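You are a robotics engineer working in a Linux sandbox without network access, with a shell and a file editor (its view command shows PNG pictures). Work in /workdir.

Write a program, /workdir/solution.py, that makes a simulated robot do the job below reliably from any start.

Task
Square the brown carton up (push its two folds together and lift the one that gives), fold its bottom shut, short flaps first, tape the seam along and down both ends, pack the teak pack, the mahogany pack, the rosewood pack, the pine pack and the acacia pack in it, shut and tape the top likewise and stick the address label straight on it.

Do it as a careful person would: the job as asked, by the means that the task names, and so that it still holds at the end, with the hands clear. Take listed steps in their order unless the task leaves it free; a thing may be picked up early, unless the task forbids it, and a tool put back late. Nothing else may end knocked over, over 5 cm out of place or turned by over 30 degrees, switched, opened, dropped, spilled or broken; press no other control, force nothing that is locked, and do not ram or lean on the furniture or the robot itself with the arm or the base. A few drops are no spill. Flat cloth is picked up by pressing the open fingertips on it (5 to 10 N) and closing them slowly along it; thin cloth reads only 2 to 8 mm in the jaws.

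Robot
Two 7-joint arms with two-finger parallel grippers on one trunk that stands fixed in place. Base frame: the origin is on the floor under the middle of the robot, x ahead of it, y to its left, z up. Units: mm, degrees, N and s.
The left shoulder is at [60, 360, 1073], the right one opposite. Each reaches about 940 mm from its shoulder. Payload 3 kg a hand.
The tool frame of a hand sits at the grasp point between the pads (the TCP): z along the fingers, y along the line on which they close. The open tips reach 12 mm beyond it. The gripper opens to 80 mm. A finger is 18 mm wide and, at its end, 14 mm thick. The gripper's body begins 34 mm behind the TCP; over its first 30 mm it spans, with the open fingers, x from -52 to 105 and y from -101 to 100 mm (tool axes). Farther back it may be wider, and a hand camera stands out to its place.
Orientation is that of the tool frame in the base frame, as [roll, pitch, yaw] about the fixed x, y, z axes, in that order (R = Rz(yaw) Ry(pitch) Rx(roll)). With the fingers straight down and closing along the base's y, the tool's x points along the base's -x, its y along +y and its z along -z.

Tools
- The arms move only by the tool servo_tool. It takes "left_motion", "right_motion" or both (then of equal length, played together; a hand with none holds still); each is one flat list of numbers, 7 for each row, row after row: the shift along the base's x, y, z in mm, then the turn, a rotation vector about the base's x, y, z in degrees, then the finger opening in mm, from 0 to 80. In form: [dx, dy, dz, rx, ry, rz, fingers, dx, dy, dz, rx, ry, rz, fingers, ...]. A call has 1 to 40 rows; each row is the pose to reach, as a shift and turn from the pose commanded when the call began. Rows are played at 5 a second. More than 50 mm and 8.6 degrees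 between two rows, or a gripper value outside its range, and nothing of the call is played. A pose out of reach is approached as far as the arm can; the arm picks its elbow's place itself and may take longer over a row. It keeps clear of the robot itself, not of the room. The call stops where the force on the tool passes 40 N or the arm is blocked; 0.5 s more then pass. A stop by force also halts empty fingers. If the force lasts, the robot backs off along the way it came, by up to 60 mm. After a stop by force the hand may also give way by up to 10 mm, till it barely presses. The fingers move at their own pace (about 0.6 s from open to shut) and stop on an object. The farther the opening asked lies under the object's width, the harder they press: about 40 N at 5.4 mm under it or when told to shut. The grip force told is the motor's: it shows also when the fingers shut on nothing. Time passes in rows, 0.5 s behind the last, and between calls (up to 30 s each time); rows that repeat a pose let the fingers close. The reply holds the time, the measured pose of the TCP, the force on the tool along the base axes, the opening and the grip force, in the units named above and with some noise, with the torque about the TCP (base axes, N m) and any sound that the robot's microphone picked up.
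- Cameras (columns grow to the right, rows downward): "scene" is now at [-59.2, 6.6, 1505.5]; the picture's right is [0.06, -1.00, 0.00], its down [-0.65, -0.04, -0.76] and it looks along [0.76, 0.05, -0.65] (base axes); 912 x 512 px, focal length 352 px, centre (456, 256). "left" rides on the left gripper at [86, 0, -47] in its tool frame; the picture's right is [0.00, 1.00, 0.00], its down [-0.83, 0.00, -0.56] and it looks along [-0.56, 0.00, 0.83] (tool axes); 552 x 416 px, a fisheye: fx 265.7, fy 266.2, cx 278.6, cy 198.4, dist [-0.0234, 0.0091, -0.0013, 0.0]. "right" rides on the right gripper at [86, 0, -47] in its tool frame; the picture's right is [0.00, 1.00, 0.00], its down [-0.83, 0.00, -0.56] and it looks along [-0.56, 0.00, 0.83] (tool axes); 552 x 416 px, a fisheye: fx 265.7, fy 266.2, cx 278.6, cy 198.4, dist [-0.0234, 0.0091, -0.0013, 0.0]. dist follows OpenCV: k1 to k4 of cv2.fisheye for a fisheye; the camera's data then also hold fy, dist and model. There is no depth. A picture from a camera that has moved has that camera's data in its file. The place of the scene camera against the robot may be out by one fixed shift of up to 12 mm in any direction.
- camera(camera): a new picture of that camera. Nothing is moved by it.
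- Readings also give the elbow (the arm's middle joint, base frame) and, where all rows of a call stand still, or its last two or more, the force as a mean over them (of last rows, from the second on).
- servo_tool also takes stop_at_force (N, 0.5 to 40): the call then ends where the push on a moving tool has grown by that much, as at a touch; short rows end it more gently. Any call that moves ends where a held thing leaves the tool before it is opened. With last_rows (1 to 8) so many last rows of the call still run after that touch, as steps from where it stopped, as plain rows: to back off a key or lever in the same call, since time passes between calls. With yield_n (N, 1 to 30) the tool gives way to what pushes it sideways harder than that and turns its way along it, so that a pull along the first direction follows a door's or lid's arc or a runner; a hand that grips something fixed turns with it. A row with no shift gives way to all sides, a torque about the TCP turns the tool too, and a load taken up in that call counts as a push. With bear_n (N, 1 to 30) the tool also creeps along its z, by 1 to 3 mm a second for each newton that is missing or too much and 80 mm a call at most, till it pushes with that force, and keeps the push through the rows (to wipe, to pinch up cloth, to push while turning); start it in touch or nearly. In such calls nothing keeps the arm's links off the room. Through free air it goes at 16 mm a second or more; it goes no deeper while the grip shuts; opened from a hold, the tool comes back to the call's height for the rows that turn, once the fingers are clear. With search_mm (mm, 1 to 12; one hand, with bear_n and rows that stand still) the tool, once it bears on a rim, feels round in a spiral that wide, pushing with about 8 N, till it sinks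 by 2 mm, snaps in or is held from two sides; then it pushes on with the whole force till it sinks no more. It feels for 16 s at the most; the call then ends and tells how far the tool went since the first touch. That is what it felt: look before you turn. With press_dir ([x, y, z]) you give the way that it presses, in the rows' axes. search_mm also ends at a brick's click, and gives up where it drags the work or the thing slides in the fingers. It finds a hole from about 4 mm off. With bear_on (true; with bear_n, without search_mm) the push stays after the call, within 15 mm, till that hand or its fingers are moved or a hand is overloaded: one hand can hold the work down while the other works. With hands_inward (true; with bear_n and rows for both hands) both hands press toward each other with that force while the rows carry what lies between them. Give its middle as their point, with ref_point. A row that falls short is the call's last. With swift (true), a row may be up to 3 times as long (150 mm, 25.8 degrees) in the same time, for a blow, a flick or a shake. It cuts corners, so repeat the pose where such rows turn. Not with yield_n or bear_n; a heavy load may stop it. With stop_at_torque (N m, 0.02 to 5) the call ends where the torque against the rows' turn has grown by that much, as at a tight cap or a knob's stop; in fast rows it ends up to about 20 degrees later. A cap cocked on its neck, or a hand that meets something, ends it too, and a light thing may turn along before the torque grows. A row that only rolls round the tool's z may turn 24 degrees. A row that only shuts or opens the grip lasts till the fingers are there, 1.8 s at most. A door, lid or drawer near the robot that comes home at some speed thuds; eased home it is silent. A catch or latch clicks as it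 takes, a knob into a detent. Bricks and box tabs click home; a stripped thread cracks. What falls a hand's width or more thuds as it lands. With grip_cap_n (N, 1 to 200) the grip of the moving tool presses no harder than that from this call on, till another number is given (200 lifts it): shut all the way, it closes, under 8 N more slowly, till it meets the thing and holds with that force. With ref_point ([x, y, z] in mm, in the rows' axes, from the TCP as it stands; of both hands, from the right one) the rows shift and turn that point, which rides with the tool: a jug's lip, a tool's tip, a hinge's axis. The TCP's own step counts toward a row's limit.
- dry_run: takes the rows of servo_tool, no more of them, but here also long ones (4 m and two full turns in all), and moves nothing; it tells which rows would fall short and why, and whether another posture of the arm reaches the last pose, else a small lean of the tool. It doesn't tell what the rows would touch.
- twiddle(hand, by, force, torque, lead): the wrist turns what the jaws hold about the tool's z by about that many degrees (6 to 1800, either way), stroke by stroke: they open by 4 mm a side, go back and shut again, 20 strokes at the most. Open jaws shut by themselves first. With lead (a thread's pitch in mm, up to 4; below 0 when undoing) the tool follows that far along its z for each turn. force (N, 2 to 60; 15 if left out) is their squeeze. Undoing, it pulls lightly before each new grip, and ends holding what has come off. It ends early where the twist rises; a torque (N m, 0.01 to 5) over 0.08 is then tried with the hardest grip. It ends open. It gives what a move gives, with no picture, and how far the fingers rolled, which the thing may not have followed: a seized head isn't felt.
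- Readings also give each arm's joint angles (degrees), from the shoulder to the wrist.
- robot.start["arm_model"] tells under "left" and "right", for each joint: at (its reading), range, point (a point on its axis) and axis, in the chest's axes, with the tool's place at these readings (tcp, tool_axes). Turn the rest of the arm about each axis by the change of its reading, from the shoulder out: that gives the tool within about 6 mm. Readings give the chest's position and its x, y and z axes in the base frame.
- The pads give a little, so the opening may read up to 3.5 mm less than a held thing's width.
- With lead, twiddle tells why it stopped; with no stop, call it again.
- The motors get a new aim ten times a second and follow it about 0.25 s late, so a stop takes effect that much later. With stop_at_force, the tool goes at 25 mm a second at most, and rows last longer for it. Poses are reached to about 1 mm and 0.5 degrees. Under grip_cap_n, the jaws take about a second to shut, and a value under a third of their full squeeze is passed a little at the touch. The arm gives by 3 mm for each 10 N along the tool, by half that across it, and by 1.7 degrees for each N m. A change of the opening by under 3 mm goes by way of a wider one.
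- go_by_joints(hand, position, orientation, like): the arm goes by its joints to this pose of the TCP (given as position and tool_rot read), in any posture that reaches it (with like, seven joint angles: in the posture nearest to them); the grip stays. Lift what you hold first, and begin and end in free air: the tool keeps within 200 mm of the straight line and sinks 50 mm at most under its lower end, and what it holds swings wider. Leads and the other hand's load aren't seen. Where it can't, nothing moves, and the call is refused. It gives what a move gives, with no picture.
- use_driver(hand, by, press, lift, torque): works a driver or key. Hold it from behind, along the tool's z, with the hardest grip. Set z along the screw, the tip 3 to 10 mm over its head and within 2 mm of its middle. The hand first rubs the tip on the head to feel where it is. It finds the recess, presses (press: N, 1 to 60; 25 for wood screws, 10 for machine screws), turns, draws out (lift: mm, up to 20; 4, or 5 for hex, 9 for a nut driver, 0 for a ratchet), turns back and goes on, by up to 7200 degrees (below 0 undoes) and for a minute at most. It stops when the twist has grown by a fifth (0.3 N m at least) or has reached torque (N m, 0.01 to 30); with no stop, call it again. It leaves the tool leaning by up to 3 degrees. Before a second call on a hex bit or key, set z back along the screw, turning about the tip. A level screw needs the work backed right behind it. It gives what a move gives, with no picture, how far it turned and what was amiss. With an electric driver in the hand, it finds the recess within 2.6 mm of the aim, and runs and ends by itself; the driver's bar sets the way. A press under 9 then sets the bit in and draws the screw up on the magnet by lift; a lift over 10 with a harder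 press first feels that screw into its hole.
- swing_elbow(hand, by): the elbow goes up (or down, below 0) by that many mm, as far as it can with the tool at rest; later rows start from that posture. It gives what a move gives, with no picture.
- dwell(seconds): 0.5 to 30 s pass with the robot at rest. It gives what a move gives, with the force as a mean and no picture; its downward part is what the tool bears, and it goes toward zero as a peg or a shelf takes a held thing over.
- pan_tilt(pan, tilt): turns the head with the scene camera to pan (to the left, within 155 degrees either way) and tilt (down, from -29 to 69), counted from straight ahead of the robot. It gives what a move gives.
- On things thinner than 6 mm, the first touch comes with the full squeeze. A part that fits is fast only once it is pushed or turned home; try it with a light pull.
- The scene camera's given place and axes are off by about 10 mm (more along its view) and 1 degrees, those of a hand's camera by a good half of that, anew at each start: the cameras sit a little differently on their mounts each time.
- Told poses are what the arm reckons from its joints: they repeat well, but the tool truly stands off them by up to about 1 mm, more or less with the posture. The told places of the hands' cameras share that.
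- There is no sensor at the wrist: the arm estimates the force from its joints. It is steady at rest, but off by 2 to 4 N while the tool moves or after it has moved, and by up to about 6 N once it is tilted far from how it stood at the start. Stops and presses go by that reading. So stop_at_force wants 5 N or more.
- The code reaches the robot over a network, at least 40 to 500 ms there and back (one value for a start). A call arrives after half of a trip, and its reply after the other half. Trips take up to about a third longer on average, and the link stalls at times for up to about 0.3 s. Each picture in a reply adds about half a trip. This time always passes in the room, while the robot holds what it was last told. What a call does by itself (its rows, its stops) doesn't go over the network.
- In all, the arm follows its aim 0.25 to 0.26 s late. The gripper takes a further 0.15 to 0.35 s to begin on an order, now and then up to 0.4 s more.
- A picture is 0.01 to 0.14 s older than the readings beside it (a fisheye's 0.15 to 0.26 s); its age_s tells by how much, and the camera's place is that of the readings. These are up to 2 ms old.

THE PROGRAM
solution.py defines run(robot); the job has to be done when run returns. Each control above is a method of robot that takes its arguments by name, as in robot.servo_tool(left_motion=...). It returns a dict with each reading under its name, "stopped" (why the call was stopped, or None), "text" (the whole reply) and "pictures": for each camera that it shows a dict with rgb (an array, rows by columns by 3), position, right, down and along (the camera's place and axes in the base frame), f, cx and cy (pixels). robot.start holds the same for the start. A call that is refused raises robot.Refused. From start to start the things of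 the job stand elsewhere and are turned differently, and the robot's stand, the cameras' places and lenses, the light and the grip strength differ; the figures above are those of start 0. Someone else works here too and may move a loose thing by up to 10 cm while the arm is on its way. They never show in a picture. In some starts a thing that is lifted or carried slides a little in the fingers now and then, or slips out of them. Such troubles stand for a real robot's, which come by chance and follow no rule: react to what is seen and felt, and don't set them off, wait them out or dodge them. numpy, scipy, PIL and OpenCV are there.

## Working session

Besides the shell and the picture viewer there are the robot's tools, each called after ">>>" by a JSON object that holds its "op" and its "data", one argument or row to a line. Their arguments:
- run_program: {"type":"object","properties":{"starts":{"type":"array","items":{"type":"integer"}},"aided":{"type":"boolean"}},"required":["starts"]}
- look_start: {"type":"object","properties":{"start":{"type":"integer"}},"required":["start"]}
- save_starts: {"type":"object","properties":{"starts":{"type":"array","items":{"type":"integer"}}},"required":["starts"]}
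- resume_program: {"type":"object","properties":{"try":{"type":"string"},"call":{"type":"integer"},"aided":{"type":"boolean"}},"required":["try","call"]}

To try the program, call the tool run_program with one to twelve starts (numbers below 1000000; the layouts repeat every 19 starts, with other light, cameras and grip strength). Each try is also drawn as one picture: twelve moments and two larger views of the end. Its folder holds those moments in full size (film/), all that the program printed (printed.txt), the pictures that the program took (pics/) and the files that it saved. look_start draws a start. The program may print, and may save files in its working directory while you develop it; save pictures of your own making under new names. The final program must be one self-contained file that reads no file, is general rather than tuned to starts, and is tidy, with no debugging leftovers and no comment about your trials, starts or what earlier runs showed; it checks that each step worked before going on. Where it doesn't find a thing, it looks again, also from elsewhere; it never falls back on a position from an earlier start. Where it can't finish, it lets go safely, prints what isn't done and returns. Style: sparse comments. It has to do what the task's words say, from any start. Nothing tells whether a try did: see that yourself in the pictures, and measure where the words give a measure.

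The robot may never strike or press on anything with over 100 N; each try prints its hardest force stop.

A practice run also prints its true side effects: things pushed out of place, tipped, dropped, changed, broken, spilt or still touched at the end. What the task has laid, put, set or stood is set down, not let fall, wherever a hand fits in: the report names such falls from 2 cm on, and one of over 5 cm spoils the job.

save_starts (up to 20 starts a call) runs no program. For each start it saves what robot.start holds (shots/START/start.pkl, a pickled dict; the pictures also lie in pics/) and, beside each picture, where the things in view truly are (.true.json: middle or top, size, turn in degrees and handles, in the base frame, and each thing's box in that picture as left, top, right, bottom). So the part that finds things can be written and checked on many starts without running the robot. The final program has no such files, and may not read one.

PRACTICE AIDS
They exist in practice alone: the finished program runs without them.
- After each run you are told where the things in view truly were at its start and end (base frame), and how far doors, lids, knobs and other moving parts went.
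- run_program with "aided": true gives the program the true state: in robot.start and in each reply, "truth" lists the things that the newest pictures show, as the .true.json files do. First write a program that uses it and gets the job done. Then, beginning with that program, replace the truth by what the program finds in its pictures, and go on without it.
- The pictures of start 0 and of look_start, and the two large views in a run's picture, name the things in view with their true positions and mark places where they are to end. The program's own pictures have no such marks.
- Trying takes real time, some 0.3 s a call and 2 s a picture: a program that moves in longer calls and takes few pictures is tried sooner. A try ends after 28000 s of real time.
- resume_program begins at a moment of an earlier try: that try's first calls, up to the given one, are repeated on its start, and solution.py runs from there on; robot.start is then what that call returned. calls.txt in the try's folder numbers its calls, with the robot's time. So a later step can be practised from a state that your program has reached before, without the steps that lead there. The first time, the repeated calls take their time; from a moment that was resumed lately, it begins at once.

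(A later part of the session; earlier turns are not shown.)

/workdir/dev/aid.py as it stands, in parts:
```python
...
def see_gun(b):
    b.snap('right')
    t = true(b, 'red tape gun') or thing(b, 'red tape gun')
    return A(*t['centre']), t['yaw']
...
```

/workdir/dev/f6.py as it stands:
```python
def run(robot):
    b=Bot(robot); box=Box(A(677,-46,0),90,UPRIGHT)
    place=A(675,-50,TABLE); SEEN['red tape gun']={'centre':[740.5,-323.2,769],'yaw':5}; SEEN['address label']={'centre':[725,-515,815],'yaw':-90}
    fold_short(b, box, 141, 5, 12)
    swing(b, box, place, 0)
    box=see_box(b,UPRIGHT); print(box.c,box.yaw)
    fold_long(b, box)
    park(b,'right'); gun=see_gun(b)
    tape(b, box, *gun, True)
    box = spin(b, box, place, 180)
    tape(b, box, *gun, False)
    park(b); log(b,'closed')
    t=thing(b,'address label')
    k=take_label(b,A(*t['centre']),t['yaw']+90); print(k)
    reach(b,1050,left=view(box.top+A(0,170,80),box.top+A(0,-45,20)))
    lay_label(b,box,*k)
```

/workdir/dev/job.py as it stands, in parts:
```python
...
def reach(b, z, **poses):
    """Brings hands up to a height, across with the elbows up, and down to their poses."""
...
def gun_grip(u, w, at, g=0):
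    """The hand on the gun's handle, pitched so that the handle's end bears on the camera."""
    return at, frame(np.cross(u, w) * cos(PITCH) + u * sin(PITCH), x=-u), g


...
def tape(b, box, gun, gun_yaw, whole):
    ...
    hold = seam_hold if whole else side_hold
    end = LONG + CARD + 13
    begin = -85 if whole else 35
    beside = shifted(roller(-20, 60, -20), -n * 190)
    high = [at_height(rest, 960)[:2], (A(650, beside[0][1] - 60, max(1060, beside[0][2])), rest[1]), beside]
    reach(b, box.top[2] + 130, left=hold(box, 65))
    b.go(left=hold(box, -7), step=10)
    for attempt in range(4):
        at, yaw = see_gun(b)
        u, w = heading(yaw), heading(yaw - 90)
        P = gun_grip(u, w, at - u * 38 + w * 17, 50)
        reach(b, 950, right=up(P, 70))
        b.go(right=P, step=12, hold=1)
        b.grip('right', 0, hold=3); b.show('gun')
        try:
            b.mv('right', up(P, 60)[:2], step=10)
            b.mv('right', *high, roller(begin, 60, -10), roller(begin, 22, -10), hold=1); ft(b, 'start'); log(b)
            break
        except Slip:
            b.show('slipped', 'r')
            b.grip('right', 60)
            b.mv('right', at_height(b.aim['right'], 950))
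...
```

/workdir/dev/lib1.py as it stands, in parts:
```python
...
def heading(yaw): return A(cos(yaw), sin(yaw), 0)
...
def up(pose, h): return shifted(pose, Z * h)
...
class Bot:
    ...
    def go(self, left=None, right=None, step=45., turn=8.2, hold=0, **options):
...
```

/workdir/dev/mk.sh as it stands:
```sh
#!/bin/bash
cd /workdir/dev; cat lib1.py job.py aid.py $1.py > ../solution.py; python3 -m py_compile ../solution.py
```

>>> {"op": "resume_program", "data": {
  "try": "047_start6",
  "call": 346,
  "aided": true
}}

```text
start 6: the program ran to its end; ended at 614 s after 17 calls; force stops 0; side effects: sample gun is still touched; teak pack was let fall 5 cm into its place; picture: runs/054_start6/film.png
truly, at the start (base frame, mm): brown carton middle [730.0, 15.0, 742.0], turned -90.0 degrees; teak pack middle [581.0, 299.0, 754.0], turned 86.0 degrees; brown carton inside top [685.0, 15.0, 828.0], turned -90.0 degrees; mahogany pack middle [701.0, 301.0, 754.0], turned -25.0 degrees; rosewood pack middle [857.0, 191.0, 754.0], turned 138.0 degrees; pine pack middle [723.0, 445.0, 754.0], turned -167.0 degrees; acacia pack middle [824.0, 328.0, 754.0], turned 15.0 degrees; address label middle [725.0, -515.0, 815.0], turned -90.0 degrees; brown carton back bottom flap middle [636.0, -155.0, 752.0], turned to 0.0 degrees (shut 90.0, open 0.0); brown carton right bottom flap middle [640.0, -190.0, 745.0], turned to -0.0 degrees (shut 90.0, open 0.0); brown carton back wall middle [730.0, -155.0, 752.0], turned to 178.0 degrees (shut 90.0, open 0.0); brown carton front bottom flap middle [636.0, 15.0, 742.0], turned to 0.0 degrees (shut 90.0, open 0.0); brown carton left bottom flap middle [640.0, 50.0, 749.0], turned to 0.0 degrees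 (shut 90.0, open 0.0); brown carton back top flap middle [824.0, -155.0, 752.0], turned to 0.0 degrees (shut 90.0, open 0.0); brown carton left wall middle [730.0, 50.0, 749.0], turned to 2.0 degrees (shut 90.0, open 0.0); red tape gun middle [744.0, -363.0, 769.0], turned 5.0 degrees
truly, at the end (base frame, mm): brown carton middle [590.0, -41.0, 792.0], turned 90.0 degrees; teak pack middle [581.0, 300.0, 754.0], turned 86.0 degrees; brown carton inside top [677.0, -42.0, 748.0], turned 90.0 degrees; mahogany pack middle [701.0, 301.0, 754.0], turned -25.0 degrees; rosewood pack middle [857.0, 191.0, 754.0], turned 138.0 degrees; pine pack middle [723.0, 445.0, 754.0], turned -167.0 degrees; acacia pack middle [824.0, 328.0, 754.0], turned 15.0 degrees; address label middle [725.0, -515.0, 815.0], turned -90.0 degrees; red tape gun middle [690.0, -277.0, 1082.0], turned 5.0 degrees; brown carton left top flap middle [676.0, -163.0, 882.0], turned to -0.0 degrees (shut 90.0, open 0.0); brown carton left wall middle [676.0, -163.0, 792.0], turned to 89.4 degrees (shut 90.0, open 0.0); brown carton front top flap middle [590.0, -41.0, 886.0], turned to 0.5 degrees (shut 90.0, open 0.0); brown carton back top flap middle [763.0, -41.0, 886.0], turned to 1.1 degrees (shut 90.0, open 0.0); brown carton left bottom flap middle [676.0, -120.0, 746.0], turned to 89.7 degrees (shut 90.0, open 0.0); label feeder middle [751.0, -515.0, 777.0], turned -90.0 degrees; brown carton back wall middle [764.0, -41.0, 793.0], turned to 90.6 degrees (shut 90.0, open 0.0)
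truly, parts that move: brown carton back bottom flap turns from 90 (shut) to 0 (open) degrees: 0 at the start, 0 to 89.9 on the way, 89.9 at the end; brown carton right bottom flap turns from 90 (shut) to 0 (open) degrees: -0 at the start, -0 to -0 on the way, -0 at the end; brown carton back wall turns from 90 (shut) to 0 (open) degrees: 178 at the start, 90.6 to 178 on the way, 90.6 at the end; brown carton front bottom flap turns from 90 (shut) to 0 (open) degrees: 0 at the start, 0 to 90 on the way, 90 at the end; brown carton left bottom flap turns from 90 (shut) to 0 (open) degrees: 0 at the start, 0 to 89.7 on the way, 89.7 at the end; brown carton back top flap turns from 90 (shut) to 0 (open) degrees: 0 at the start, 0 to 1.1 on the way, 1.1 at the end; brown carton left wall turns from 90 (shut) to 0 (open) degrees: 2 at the start, 2 to 89.4 on the way, 89.4 at the end; brown carton right top flap turns from 90 (shut) to 0 (open) degrees: -1.5 at the start, -1.5 to -1.5 on the way, -1.5 at the end
None
None
{'name': 'red tape gun', 'centre': [742.0, -331.0, 769.0], 'size': [307.0, 125.0, 58.0], 'yaw': 8.0, 'tilt': 0, 'foot_top_z': [740.0, 798.0], 'handles': [[652.0, -361.0, 769.0]]}
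at t=605.3 [ 704.  -343.4  770. ] err [-0.1  0.   1. ] 0.4 F [ 0.3 -2.2  1.1] T [0.16, 0.27, 0.24] gap 50.0 0.1 [ -2  41   3 116  -4   4  -1] []
gun t=607.5 [ 703.4 -343.8  769.2] err [-0.7 -0.4  0.2] 0.7 F [ 0.1 -2.3  2.1] T [0.42, 0.32, 0.3] gap 22.8 20.6 [ -2  41   3 116  -4   5  -1] []
60 t=609.8 [ 704.  -343.6  828.9] err [-0.1 -0.2 -0.1] 0.3 F [ 0.3 -1.2 -6.6] T [-0.04, 0.28, 0.25] gap 22.0 20.9 [ -4  33   4 119  -4   9  -2] []
960 t=611.9 [ 704.6 -342.9  960. ] err [0.5 0.5 0. ] 0.3 F [ 1.1 -1.7 -6. ] T [0.01, 0.32, 0.25] gap 22.0 20.6 [ -6  17   7 120  -2  24  -3] []
1083 t=613.5 [ 650.6 -297.4 1081.8] err [ 0.6  0.6 -1.2] 0.4 F [ 0.6 -0.6 -7. ] T [-0.11, 0.15, 0.1] gap 22.0 21.0 [ -3  -1   9 124   0  38   1] []
```

```bash
cd /workdir/dev; python3 - <<'EOF'
s=open('job.py').read()
s=s.replace("""        at, yaw = see_gun(b)
        u, w = heading(yaw), heading(yaw - 90)
        P = gun_grip(u, w, at - u * 38 + w * 17, 50)
        reach(b, 950, right=up(P, 70))
        b.go(right=P, step=12, hold=1)
""","""        reach(b, 950, right=up(rest, 70))
        at, yaw = see_gun(b); print(at, yaw)
        u, w = heading(yaw), heading(yaw - 90)
        P = gun_grip(u, w, at - u * 38 + w * 17, 50)
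        b.go(right=[up(P, 60), P], step=12, hold=1)
""")
open('job.py','w').write(s)
EOF
./mk.sh f6
```

```text
(no output)
```

>>> {"op": "resume_program", "data": {
  "try": "047_start6",
  "call": 346,
  "aided": true
}}

```text
start 6: the program crashed; ended at 669 s after 35 calls; force stops 1, the hardest at 40 N; side effects: sample carton back top is still touched; sample carton front top is still touched; picture: runs/055_start6/film.png
truly, at the start (base frame, mm): brown carton middle [730.0, 15.0, 742.0], turned -90.0 degrees; teak pack middle [581.0, 299.0, 754.0], turned 86.0 degrees; brown carton inside top [685.0, 15.0, 828.0], turned -90.0 degrees; mahogany pack middle [701.0, 301.0, 754.0], turned -25.0 degrees; rosewood pack middle [857.0, 191.0, 754.0], turned 138.0 degrees; pine pack middle [723.0, 445.0, 754.0], turned -167.0 degrees; acacia pack middle [824.0, 328.0, 754.0], turned 15.0 degrees; address label middle [725.0, -515.0, 815.0], turned -90.0 degrees; brown carton back bottom flap middle [636.0, -155.0, 752.0], turned to 0.0 degrees (shut 90.0, open 0.0); brown carton right bottom flap middle [640.0, -190.0, 745.0], turned to -0.0 degrees (shut 90.0, open 0.0); brown carton back wall middle [730.0, -155.0, 752.0], turned to 178.0 degrees (shut 90.0, open 0.0); brown carton front bottom flap middle [636.0, 15.0, 742.0], turned to 0.0 degrees (shut 90.0, open 0.0); brown carton left bottom flap middle [640.0, 50.0, 749.0], turned to 0.0 degrees (shut 90.0, open 0.0); brown carton back top flap middle [824.0, -155.0, 752.0], turned to 0.0 degrees (shut 90.0, open 0.0); brown carton left wall middle [730.0, 50.0, 749.0], turned to 2.0 degrees (shut 90.0, open 0.0); red tape gun middle [744.0, -363.0, 769.0], turned 5.0 degrees
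truly, at the end (base frame, mm): brown carton middle [676.0, 39.0, 792.0], turned 0.0 degrees; teak pack middle [581.0, 300.0, 754.0], turned 86.0 degrees; brown carton inside top [676.0, -48.0, 748.0], turned 0.0 degrees; mahogany pack middle [701.0, 301.0, 754.0], turned -25.0 degrees; rosewood pack middle [857.0, 191.0, 754.0], turned 138.0 degrees; pine pack middle [723.0, 445.0, 754.0], turned -167.0 degrees; acacia pack middle [824.0, 328.0, 754.0], turned 15.0 degrees; address label middle [725.0, -515.0, 815.0], turned -90.0 degrees; brown carton left top flap middle [598.0, -48.0, 839.0], turned to 89.6 degrees (shut 90.0, open 0.0); red tape gun middle [742.0, -331.0, 769.0], turned 8.0 degrees; brown carton left wall middle [555.0, -48.0, 792.0], turned to 89.4 degrees (shut 90.0, open 0.0); brown carton front top flap middle [676.0, -4.0, 846.0], turned to 85.7 degrees (shut 90.0, open 0.0); brown carton back top flap middle [678.0, -92.0, 847.0], turned to 85.2 degrees (shut 90.0, open 0.0); brown carton left bottom flap middle [598.0, -48.0, 745.0], turned to 89.7 degrees (shut 90.0, open 0.0); brown carton back wall middle [678.0, -135.0, 792.0], turned to 90.6 degrees (shut 90.0, open 0.0); brown carton front bottom flap middle [676.0, -4.0, 742.0], turned to 90.0 degrees (shut 90.0, open 0.0)
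truly, parts that move: brown carton back bottom flap turns from 90 (shut) to 0 (open) degrees: 0 at the start, 0 to 90 on the way, 90 at the end; brown carton right bottom flap turns from 90 (shut) to 0 (open) degrees: -0 at the start, -0 to 89.7 on the way, 89.7 at the end; brown carton back wall turns from 90 (shut) to 0 (open) degrees: 178 at the start, 90.6 to 178 on the way, 90.6 at the end; brown carton front bottom flap turns from 90 (shut) to 0 (open) degrees: 0 at the start, 0 to 90 on the way, 90 at the end; brown carton left bottom flap turns from 90 (shut) to 0 (open) degrees: 0 at the start, 0 to 89.7 on the way, 89.7 at the end; brown carton back top flap turns from 90 (shut) to 0 (open) degrees: 0 at the start, 0 to 90.3 on the way, 85.2 at the end; brown carton left wall turns from 90 (shut) to 0 (open) degrees: 2 at the start, 2 to 89.4 on the way, 89.4 at the end; brown carton right top flap turns from 90 (shut) to 0 (open) degrees: -1.5 at the start, -1.5 to 142.9 on the way, 87.6 at the end
ady t=638.6
    l [675.8  72.  911.5] err [-0.2 -0.5  1.4] 0.2 F [ 0.6 -0.2 -0.1] gap 59.8 0.0 [ -9  35  34 105  17  36 -86] [557.  62. -85.]
    r [ 676.1 -168.1  910.8] err [0.1 0.4 0.7] 0.2 F [ 2.4  0.4 -1.6] gap 60.0 0.1 [   6   27    7  109   38   45 -106] [537.  65. -94.]
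long 45 t=641.6
    l [676.6   9.3 896.1] err [0.6 3.1 0.8] 0.1 F [-0.8  6.8  1.7] gap 59.8 0.1 [ -2  40  32 100  14  34 -80] [579.  60. -80.]
    r [ 677.2 -105.2  895.8] err [ 1.2 -3.   0.5] 0.3 F [ 2.7 -6.9  0.9] gap 60.0 0.0 [  10   31    9  106   38   41 -101] [550.  62. -89.]
    T: C [677.0, 39.0, 793.0] yaw 0.0 tilt 90; back B 89.9; back T 44.4; front B 90.0; front T 44.0; in [677.0, -48.0, 748.0] 0.0; left T 89.5; left wall 89.4; right T 87.3
long 90 t=645.4
    l [677.  -11.6 859.7] err [1.  1.4 5.4] 0.2 F [-0.6  4.5  9.9] gap 59.8 0.1 [  2  45  30  97  13  31 -79] [590.  57. -80.]
    r [677.3 -84.6 859.8] err [ 1.3 -1.6  5.5] 0.4 F [ 2.8 -4.3  8.4] gap 60.0 0.1 [  11   36   10  104   38   37 -102] [557.  58. -89.]
    T: C [677.0, 39.0, 792.0] yaw 0.0 tilt 90; back B 90.0; back T 90.3; front B 90.0; front T 90.3; in [677.0, -48.0, 748.0] 0.0; left B 89.7; left T 90.1; right T 90.0
    T: C [676.0, 39.0, 792.0] yaw 0.0 tilt 90; back B 90.0; back T 47.9; front T 47.9; in [676.0, -48.0, 748.0] 0.0; left T 89.6; left wall 89.4; right T 87.6
   (old truth for red tape gun)
[ 742. -331.  769.] 8.0
  STOP stopped in row 8 (right hand): the force on the tool passed its limit at 40 N (the readings are from after the stop); the commanded pose is now the measured one []
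Traceback (most recent call last):
  File "solution.py", line 622, in run
    tape(b, box, *gun, True)
    ~~~~^^^^^^^^^^^^^^^^^^^^
  File "solution.py", line 428, in tape
    b.go(right=[up(P, 60), P], step=12, hold=1)
    ~~~~^^^^^^^^^^^^^^^^^^^^^^^^^^^^^^^^^^^^^^^
  File "solution.py", line 116, in go
    return self.play({h: r + r[-1:] * hold for h, r in rows.items()}, **options)
           ~~~~~~~~~^^^^^^^^^^^^^^^^^^^^^^^^^^^^^^^^^^^^^^^^^^^^^^^^^^^^^^^^^^^^
  File "solution.py", line 135, in play
    raise Trouble(why)
<run_path>.Trouble: stopped in row 8 (right hand): the force on the tool passed its limit at 40 N (the readings are from after the stop); the commanded pose is now the measured one
```

```bash
cd /workdir/dev; sed -i "s/park(b,'right'); gun=see_gun(b)/park(b); slide_gun(b,A(742,-331,769),8,Y*20); gun=A(742,-311,769),8/" f6.py; ./mk.sh f6
```

```text
(no output)
```

>>> {"op": "resume_program", "data": {
  "try": "047_start6",
  "call": 346,
  "aided": true
}}

```text
start 6: the program ran to its end; ended at 899 s after 155 calls; force stops 0; side effects: none; picture: runs/056_start6/film.png
truly, at the start (base frame, mm): brown carton middle [730.0, 15.0, 742.0], turned -90.0 degrees; teak pack middle [581.0, 299.0, 754.0], turned 86.0 degrees; brown carton inside top [685.0, 15.0, 828.0], turned -90.0 degrees; mahogany pack middle [701.0, 301.0, 754.0], turned -25.0 degrees; rosewood pack middle [857.0, 191.0, 754.0], turned 138.0 degrees; pine pack middle [723.0, 445.0, 754.0], turned -167.0 degrees; acacia pack middle [824.0, 328.0, 754.0], turned 15.0 degrees; address label middle [725.0, -515.0, 815.0], turned -90.0 degrees; brown carton back bottom flap middle [636.0, -155.0, 752.0], turned to 0.0 degrees (shut 90.0, open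 0.0); brown carton right bottom flap middle [640.0, -190.0, 745.0], turned to -0.0 degrees (shut 90.0, open 0.0); brown carton back wall middle [730.0, -155.0, 752.0], turned to 178.0 degrees (shut 90.0, open 0.0); brown carton front bottom flap middle [636.0, 15.0, 742.0], turned to 0.0 degrees (shut 90.0, open 0.0); brown carton left bottom flap middle [640.0, 50.0, 749.0], turned to 0.0 degrees (shut 90.0, open 0.0); brown carton back top flap middle [824.0, -155.0, 752.0], turned to 0.0 degrees (shut 90.0, open 0.0); brown carton left wall middle [730.0, 50.0, 749.0], turned to 2.0 degrees (shut 90.0, open 0.0); red tape gun middle [744.0, -363.0, 769.0], turned 5.0 degrees
truly, at the end (base frame, mm): brown carton middle [680.0, -134.0, 792.0], turned -180.0 degrees; teak pack middle [581.0, 300.0, 754.0], turned 86.0 degrees; mahogany pack middle [701.0, 301.0, 754.0], turned -25.0 degrees; rosewood pack middle [857.0, 191.0, 754.0], turned 138.0 degrees; pine pack middle [723.0, 445.0, 754.0], turned -167.0 degrees; acacia pack middle [824.0, 328.0, 754.0], turned 15.0 degrees; address label middle [682.0, -97.0, 845.0], turned 90.0 degrees; brown carton front top flap middle [680.0, -91.0, 843.0], turned to 90.1 degrees (shut 90.0, open 0.0); brown carton left top flap middle [758.0, -48.0, 839.0], turned to 89.9 degrees (shut 90.0, open 0.0); brown carton back top flap middle [679.0, -4.0, 843.0], turned to 90.1 degrees (shut 90.0, open 0.0); brown carton right top flap middle [601.0, -47.0, 839.0], turned to 89.9 degrees (shut 90.0, open 0.0); brown carton back wall middle [679.0, 40.0, 792.0], turned to 90.6 degrees (shut 90.0, open 0.0); brown carton left wall middle [801.0, -47.0, 792.0], turned to 89.4 degrees (shut 90.0, open 0.0); brown carton right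 wall middle [557.0, -47.0, 792.0], turned to 89.4 degrees (shut 90.0, open 0.0); brown carton back bottom flap middle [679.0, -4.0, 742.0], turned to 90.0 degrees (shut 90.0, open 0.0); red tape gun middle [743.0, -310.0, 769.0], turned 8.0 degrees
truly, parts that move: brown carton back bottom flap turns from 90 (shut) to 0 (open) degrees: 0 at the start, 0 to 90 on the way, 90 at the end; brown carton right bottom flap turns from 90 (shut) to 0 (open) degrees: -0 at the start, -0 to 89.8 on the way, 89.7 at the end; brown carton back wall turns from 90 (shut) to 0 (open) degrees: 178 at the start, 90.5 to 178 on the way, 90.6 at the end; brown carton front bottom flap turns from 90 (shut) to 0 (open) degrees: 0 at the start, 0 to 90 on the way, 90 at the end; brown carton left bottom flap turns from 90 (shut) to 0 (open) degrees: 0 at the start, 0 to 89.8 on the way, 89.7 at the end; brown carton back top flap turns from 90 (shut) to 0 (open) degrees: 0 at the start, 0 to 90.3 on the way, 90.1 at the end; brown carton left wall turns from 90 (shut) to 0 (open) degrees: 2 at the start, 2 to 89.5 on the way, 89.4 at the end; brown carton right top flap turns from 90 (shut) to 0 (open) degrees: -1.5 at the start, -1.5 to 141.2 on the way, 89.9 at the end
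78.0, -137.0, 792.0] yaw 180.0 tilt 90; back B 90.0; back T 90.3; front T 90.1; in [678.0, -50.0, 748.0] 180.0; left T 90.0; left wall 89.5; right T 90.0
cut -42 t=824.2 [446.5 -49.2 943.8] err [ 0.   0.8 -0.8] 0.2 F [ 1.5  0.9 -8.5] T [0.27, 0.29, 0.33] gap 22.0 21.3 [ 24   4   0 151 119  62 -21] []
cut -40 t=825.6 [455.4 -49.2 947.6] err [-0.6  0.8 -0.2] 0.8 F [-0.6  1.4 -6.8] T [0.16, 0.7, 0.52] gap 22.2 21.2 [ 24   4   0 149 117  61 -16] ['heard: snap']
away t=827.6 [ 448.5  -49.8 1075. ] err [ 0.7  0.2 -0. ] 0.1 F [ 1.6  0.9 -7.9] T [0.38, 0.34, 0.18] gap 22.0 21.1 [ 24 -16   1 150 104  54  15] []
rest t=837.8 [ 706.9 -332.6  769.9] err [ 0.2  0.5 -0.1] 0.1 F [ 0.2 -1.  -2.7] T [0.15, 0.23, 0.28] gap 22.0 21.3 [  7  41  -2 115  22   6 -24] []
    T: C [678.0, -135.0, 792.0] yaw 180.0 tilt 90; back B 90.0; back T 90.3; front T 90.1; in [678.0, -48.0, 748.0] 180.0; left T 90.0; left wall 89.5; right T 90.0
    T: C [678.0, -135.0, 792.0] yaw 180.0 tilt 90; in [678.0, -48.0, 748.0] 180.0
at t=855.2 [ 675.2 -517.8  822.8] err [ 0.3  0.3 -0.3] 0.2 F [-0.7 -1.8 -2.4] T [0.22, -0.25, 0.42] gap 35.8 0.0 [-21  33   3 116 118  31 -46] []
shut t=857.0 [ 674.8 -518.2  837.1] err [-0.1 -0.1  7. ] 0.8 F [-4.5 -0.2  9.5] T [0.19, -0.4, 0.42] gap 0.8 21.2 [-21  31   4 118 118  32 -46] []
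lift t=861.2 [ 654.8 -517.6  932.5] err [-0.1  0.5  0.4] 0.1 F [ 1.  -1.9 -3.5] T [0.16, -0.09, 0.38] gap 0.5 21.3 [-21  16   4 125 106  28 -31] []
(1, np.float64(15.10215346901278))
   l0 ([624.0, -96.0, 921.0], 90.0, 86, [863.0, 978.0])
   l1 ([628.0, -97.0, 896.0], 90.0, 48, [845.0, 948.0])
   l2 ([654.0, -97.0, 883.0], 90.0, 44, [845.0, 920.0])
laid t=890.7 [707.2 -91.1 882.1] err [ 1.6  0.8 14.6] 0.5 F [-4.8 -3.2 26.2] T [-0.05, 0.36, 0.34] gap 1.2 20.5 [ 13  47  18  76 -25  71 -54] []
   l3 ([667.0, -97.0, 864.0], 90.0, 1, [845.0, 884.0])
open t=892.5 [696.8 -92.2 867.2] err [ 0.2 -0.3 -0.3] 0.4 F [ 0.9 -1.5 -0.1] T [0.19, 0.15, 0.28] gap 20.2 0.0 [ 13  46  17  80 -26  69 -52] []
   l4 ([667.0, -97.0, 864.0], 90.0, 0, [845.0, 883.0])
open t=894.7 [696.8 -92.1 867.2] err [ 0.2 -0.2 -0.3] 0.4 F [ 0.7 -1.6 -0.4] T [0.2, 0.11, 0.25] gap 50.2 0.1 [ 13  46  17  80 -26  69 -52] []
   l5 ([675.0, -97.0, 860.0], 90.0, 0, [845.0, 876.0])
open t=896.9 [696.8 -92.1 867.3] err [ 0.2 -0.2 -0.2] 0.4 F [ 0.7 -1.8 -0.5] T [0.21, 0.09, 0.24] gap 80.0 0.0 [ 13  46  17  80 -26  69 -52] []
   l6 ([681.0, -97.0, 853.0], 90.0, 0, [845.0, 860.0])
   l7 ([682.0, -97.0, 845.0], 90.0, 0, [845.0, 846.0])
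```

```bash
cd /workdir; ls dev; wc -l dev/*.py
```

```text
aid.py
box.py
c1.py
cmp.py
e1.py
e10.py
e11.py
e12.py
e13.py
e14.py
e15.py
e16.py
e17.py
e18.py
e19.py
e2.py
e20.py
e21.py
e22.py
e23.py
e3.py
e4.py
e5.py
e6.py
e7.py
e8.py
e9.py
f1.py
f2.py
f3.py
f4.py
f5.py
f6.py
f7.py
g1.py
gun.py
job.py
kin.py
last.sh
last2.sh
lib0.py
lib1.py
mk.sh
mock.py
mont.py
pp.sh
scan.py
sim.py
sq.py
study.py
t1.py
t2.py
tools.py
   26 dev/aid.py
   33 dev/box.py
   12 dev/c1.py
   12 dev/cmp.py
   12 dev/e1.py
   15 dev/e10.py
   11 dev/e11.py
    8 dev/e12.py
   17 dev/e13.py
   20 dev/e14.py
   14 dev/e15.py
   10 dev/e16.py
   13 dev/e17.py
   15 dev/e18.py
   18 dev/e19.py
   10 dev/e2.py
   18 dev/e20.py
   14 dev/e21.py
   16 dev/e22.py
   22 dev/e23.py
   14 dev/e3.py
   29 dev/e4.py
   31 dev/e5.py
    7 dev/e6.py
   12 dev/e7.py
   12 dev/e8.py
   14 dev/e9.py
   13 dev/f1.py
   12 dev/f2.py
   10 dev/f3.py
   26 dev/f4.py
   27 dev/f5.py
   16 dev/f6.py
   11 dev/f7.py
   20 dev/g1.py
   17 dev/gun.py
  402 dev/job.py
   27 dev/kin.py
  132 dev/lib0.py
  185 dev/lib1.py
   60 dev/mock.py
   17 dev/mont.py
   14 dev/scan.py
   35 dev/sim.py
   52 dev/sq.py
   26 dev/study.py
   21 dev/t1.py
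   33 dev/t2.py
   35 dev/tools.py
 1626 total
```

```bash
cd /workdir/dev; cat lib1.py; cat aid.py
```

```text
import pickle
import cv2
import numpy as np
from scipy.spatial.transform import Rotation as Rot
np.set_printoptions(precision=1, suppress=True, linewidth=200)
X, Y, Z = np.eye(3)
FLAT = X + Y
HANDS = ('left', 'right')
lerp = np.interp
norm = np.linalg.norm


def A(*v): return np.array(v, float)
def sin(d): return np.sin(np.radians(d))
def cos(d): return np.cos(np.radians(d))
def unit(v): return np.asarray(v, float) / norm(v)
def rot(axis, deg): return Rot.from_rotvec(unit(axis) * np.radians(deg)).as_matrix()
def angle(Ra, Rb): return np.degrees(Rot.from_matrix(Rb @ Ra.T).magnitude())
def heading(yaw): return A(cos(yaw), sin(yaw), 0)
def bearing(v): return np.degrees(np.arctan2(v[1], v[0]))
def wrap(a, period=360): return (a + period / 2) % period - period / 2


def frame(z, x=None, y=None):
    z = unit(z)
    x = np.cross(y, z) if x is None else x - z * (x @ z)
    x = unit(x)
    return np.column_stack([x, np.cross(z, x), z])


DOWN = frame(-Z, x=-X)


def shifted(pose, d): return (pose[0] + d,) + tuple(pose[1:])
def up(pose, h): return shifted(pose, Z * h)
def turned(pose, c, Q, d=0): return (c + d + Q @ (pose[0] - c), Q @ pose[1], pose[2])


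def swing_twist(R):
    k = np.cross(-Z, R[:, 2])
    swing = k / (norm(k) + 1e-12) * np.arccos(np.clip(-R[2, 2], -1, 1))
    T = DOWN.T @ Rot.from_rotvec(-swing).as_matrix() @ R
    return swing, np.degrees(np.arctan2(T[1, 0], T[0, 0]))


class Trouble(Exception):
    pass


class Slip(Trouble):
    pass


class Bot:
    def __init__(self, robot):
        self.robot = robot
        self.last = dict(robot.start)
        self.aim, self.shoulder = {}, {}
        axes = np.array(self.last['chest axes'], float)
        for h in HANDS:
            self.shoulder[h] = self.last['chest position'] + A(*self.last['arm_model'][h]['point'][0]) @ axes
            self.aim[h] = (self.pos(h), self.ori(h), 0. if self.last[h + '_grip_force'] > 8 else min(80., max(0., self.gap(h))))

    def pos(self, h): return A(*self.last[h + '_position'])
    def ori(self, h): return Rot.from_euler('xyz', self.last[h + '_tool_rot'], degrees=True).as_matrix()
    def force(self, h): return A(*self.last[h + '_contact_force'])
    def gap(self, h): return self.last[h + '_finger_gap']
    def joints(self, h): return A(*self.last[h + '_joint angles'])
    def sync(self, h): self.aim[h] = (self.pos(h), self.ori(h), self.aim[h][2])

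    def take(self, reply):
        self.last.update(reply)
        return reply

    def posture(self, h, p, R):
        """With the elbow up: shoulder-to-wrist distance, wrist bend, last joint's angle."""
        z, S = R[:, 2], self.shoulder[h]
        fore = unit(p - S - 100 * Z)
        for _ in range(3):
            side = unit(fore - z * (fore @ z))
            to = p - 207 * z - 88 * side - S
            d = unit(to)
            a = np.degrees(np.arccos(np.clip((norm(to) ** 2 + 393 ** 2 - 327 ** 2) / (786 * norm(to)), -1, 1))) - 12
            fore = d * cos(a) - unit(Z - d * d[2]) * sin(a)
        roll = np.degrees(np.arctan2(side @ R[:, 1], -side @ R[:, 0])) * (1 if h == 'right' else -1)
        return norm(to), np.degrees(np.arccos(fore @ z)), wrap(roll + 45) - 45

    def between(self, h, a, b):
        """Poses from a to b as a function of 0..1, the wrist rolling the way its range allows; and the turn's size."""
        size = angle(a[1], b[1])
        if size < 40:
            v = Rot.from_matrix(b[1] @ a[1].T).as_rotvec()
            return lambda t: (a[0] + (b[0] - a[0]) * t, Rot.from_rotvec(v * t).as_matrix() @ a[1], b[2]), size
        (sa, ta), (sb, tb) = swing_twist(a[1]), swing_twist(b[1])
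        roll = (self.posture(h, *b[:2])[2] - self.posture(h, *a[:2])[2]) * (1 if h == 'right' else -1)
        dt = roll + wrap(tb - ta - roll)

        def at(t):
            R = Rot.from_rotvec(sa + (sb - sa) * t).as_matrix() @ DOWN @ rot(Z, ta + dt * t)
            return a[0] + (b[0] - a[0]) * t, R, b[2]
        return at, 12 * max(angle(at(i / 12)[1], at((i + 1) / 12)[1]) for i in range(12))

    def go(self, left=None, right=None, step=45., turn=8.2, hold=0, **options):
        ways = {h: w if isinstance(w, list) else [w] for h, w in zip(HANDS, (left, right)) if w is not None}
        now = {h: self.aim[h] for h in ways}
        rows = {h: [] for h in ways}
        for k in range(max(map(len, ways.values()))):
            legs, n = {}, 1
            for h, w in ways.items():
                to = tuple(c if v is None else v for v, c in zip(tuple(w[min(k, len(w) - 1)]) + (None, None), now[h]))
                legs[h], size = self.between(h, now[h], to)
                n = max(n, int(np.ceil(max(norm(to[0] - now[h][0]) / step, size / turn) - 1e-6)))
                now[h] = to
            for h in ways:
                rows[h] += [legs[h]((i + 1) / n) for i in range(n)]
        return self.play({h: r + r[-1:] * hold for h, r in rows.items()}, **options)

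    def play(self, rows, **options):
        for i in range(0, len(next(iter(rows.values()))), 40):
            motion = {}
            for h, r in rows.items():
                p0, R0, _ = self.aim[h]
                motion[h + '_motion'] = [float(v) for p, R, g in r[i:i + 40] for v in
                                         (*(p - p0), *Rot.from_matrix(R @ R0.T).as_rotvec(degrees=True), g)]
            reply = self.take(self.robot.servo_tool(**motion, **options))
            self.aim.update({h: r[i:i + 40][-1] for h, r in rows.items()})
            why = reply['stopped'] or ('short' if 'as far as the arm can' in reply['text'] else None)
            if why:
                print('  STOP', why, [l[:260] for l in reply['text'].split('\n') if 'as far as the arm can' in l])
                for h in HANDS if reply['stopped'] else rows:
                    self.sync(h)
                if 'left the tool' in why:
                    raise Slip(why)
                if 'stop_at_force' not in options:
                    raise Trouble(why)
                return why

    def mv(self, h, *way, **options):
        return self.go(**{h: list(way)}, **options)

    def elbows_up(self, *hands):
        for h in hands:
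            try:
                self.take(self.robot.swing_elbow(hand=h, by=300))
            except self.robot.Refused as e:
                print('   swing refused', e)

    def grip(self, h, g, hold=1, **options):
        return self.mv(h, (None, None, g), hold=hold, **options)

    def show(s, tag='', hands='lr'):
        print(tag, 't=%.1f' % s.last['time'])
        for h in HANDS:
            if h[0] in hands: print('   ', h[0], s.pos(h), 'err', s.pos(h) - s.aim[h][0], '%.1f' % angle(s.ori(h), s.aim[h][1]), 'F', s.force(h), 'gap', s.gap(h), s.last[h + '_grip_force'], s.joints(h).round().astype(int), A(*s.posture(h, s.pos(h), s.ori(h))).round())
        t = [l for l in s.last['text'].split('\n') if 'sound' in l or 'hear' in l]
        if t: print('    ', t)

    def snap(s, cam, name=None):
        rep = s.take(s.robot.camera(camera=cam)); pic = rep['pictures'][cam]
        if name:
            pickle.dump({**pic, 'truth': rep.get('truth')}, open(name + '.pkl', 'wb'))
            cv2.imwrite(name + '.png', pic['rgb'][:, :, ::-1])
        return pic


def view(eye, at, below=Z, g=80):
    along = unit(at - eye); right = unit(np.cross(below, along)); down = np.cross(along, right)
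    R = np.column_stack([right, down, along]) @ np.array([[0, 1, 0], [-.8269, 0, -.5623], [-.5623, 0, .8269]])
    return eye - R @ A(86, 0, -47), R, g


def tell(b,brief=1):
    out = []
    for t in b.last.get('truth') or []:
        n = t['name'].replace('brown carton', 'C')
        if 'now' in t:
            if 'flap' in n and abs(t['now']) < .5 or n in ('C back wall', 'C right wall'): continue
            out.append('%s %.1f' % (n[2:].replace(' flap', '').replace('bottom', 'B').replace('top', 'T'), t['now']))
        elif n == 'C': out.append('C %s yaw %s tilt %s' % (t['centre'], t['yaw'], t['tilt']))
        elif n == 'C inside': out.append('in %s %s' % (t['top'], t['yaw']))
    print('    T:', '; '.join(sorted(out)))
def true(b, n): return next((t for t in b.last['truth'] if t['name'] == n), None)
def full(b):
    for t in b.last['truth']:
        if 'carton' in t['name']: print('     ',t['name'][13:],*[v for k,v in t.items() if k in('centre','pivot','axis','now','yaw','tilt','top')])
def log(b, name=None):
    b.snap('scene', name); tell(b)
def ft(b,tag,h='right'):
    print(tag,'t=%.1f'%b.last['time'],b.pos(h),'err',b.pos(h)-b.aim[h][0],'%.1f'%angle(b.ori(h),b.aim[h][1]),'F',b.force(h),'T',[round(x,2) for x in b.last[h+'_torque']],'gap',b.gap(h),b.last[h+'_grip_force'],b.joints(h).round().astype(int),[l for l in b.last['text'].split('\n') if 'heard' in l])
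def thing(b, n):
    for t in b.robot.start.get('truth') or []: SEEN.setdefault(t['name'], t)
    b.snap('scene')
    for t in b.last['truth']: SEEN[t['name']] = t
    if not true(b, n): print('   (old truth for %s)' % n)
    return SEEN[n]
SEEN = {}
def see_box(b, hinge):
    t = thing(b, 'brown carton inside')
    return Box(A(*t['top']), wrap(t['yaw'] - 135, 180) + 135, hinge)
def see_flat(b):
    t = thing(b, 'brown carton')
    return A(*t['centre'][:2], TABLE), wrap(t['yaw'] + 90, 180)
def see_gun(b):
    b.snap('right')
    t = true(b, 'red tape gun') or thing(b, 'red tape gun')
    return A(*t['centre']), t['yaw']
def see_pack(b, name):
    b.snap('left'); t = true(b, name + ' pack') or thing(b, name + ' pack')
    return A(*t['centre']), t['yaw']
def lab(b,tag,cam='left'):
    b.snap(cam,tag); t=true(b,'address label'); print('  ',tag,t and (t['centre'],t['yaw'],t['tilt'],t['foot_top_z']))
```

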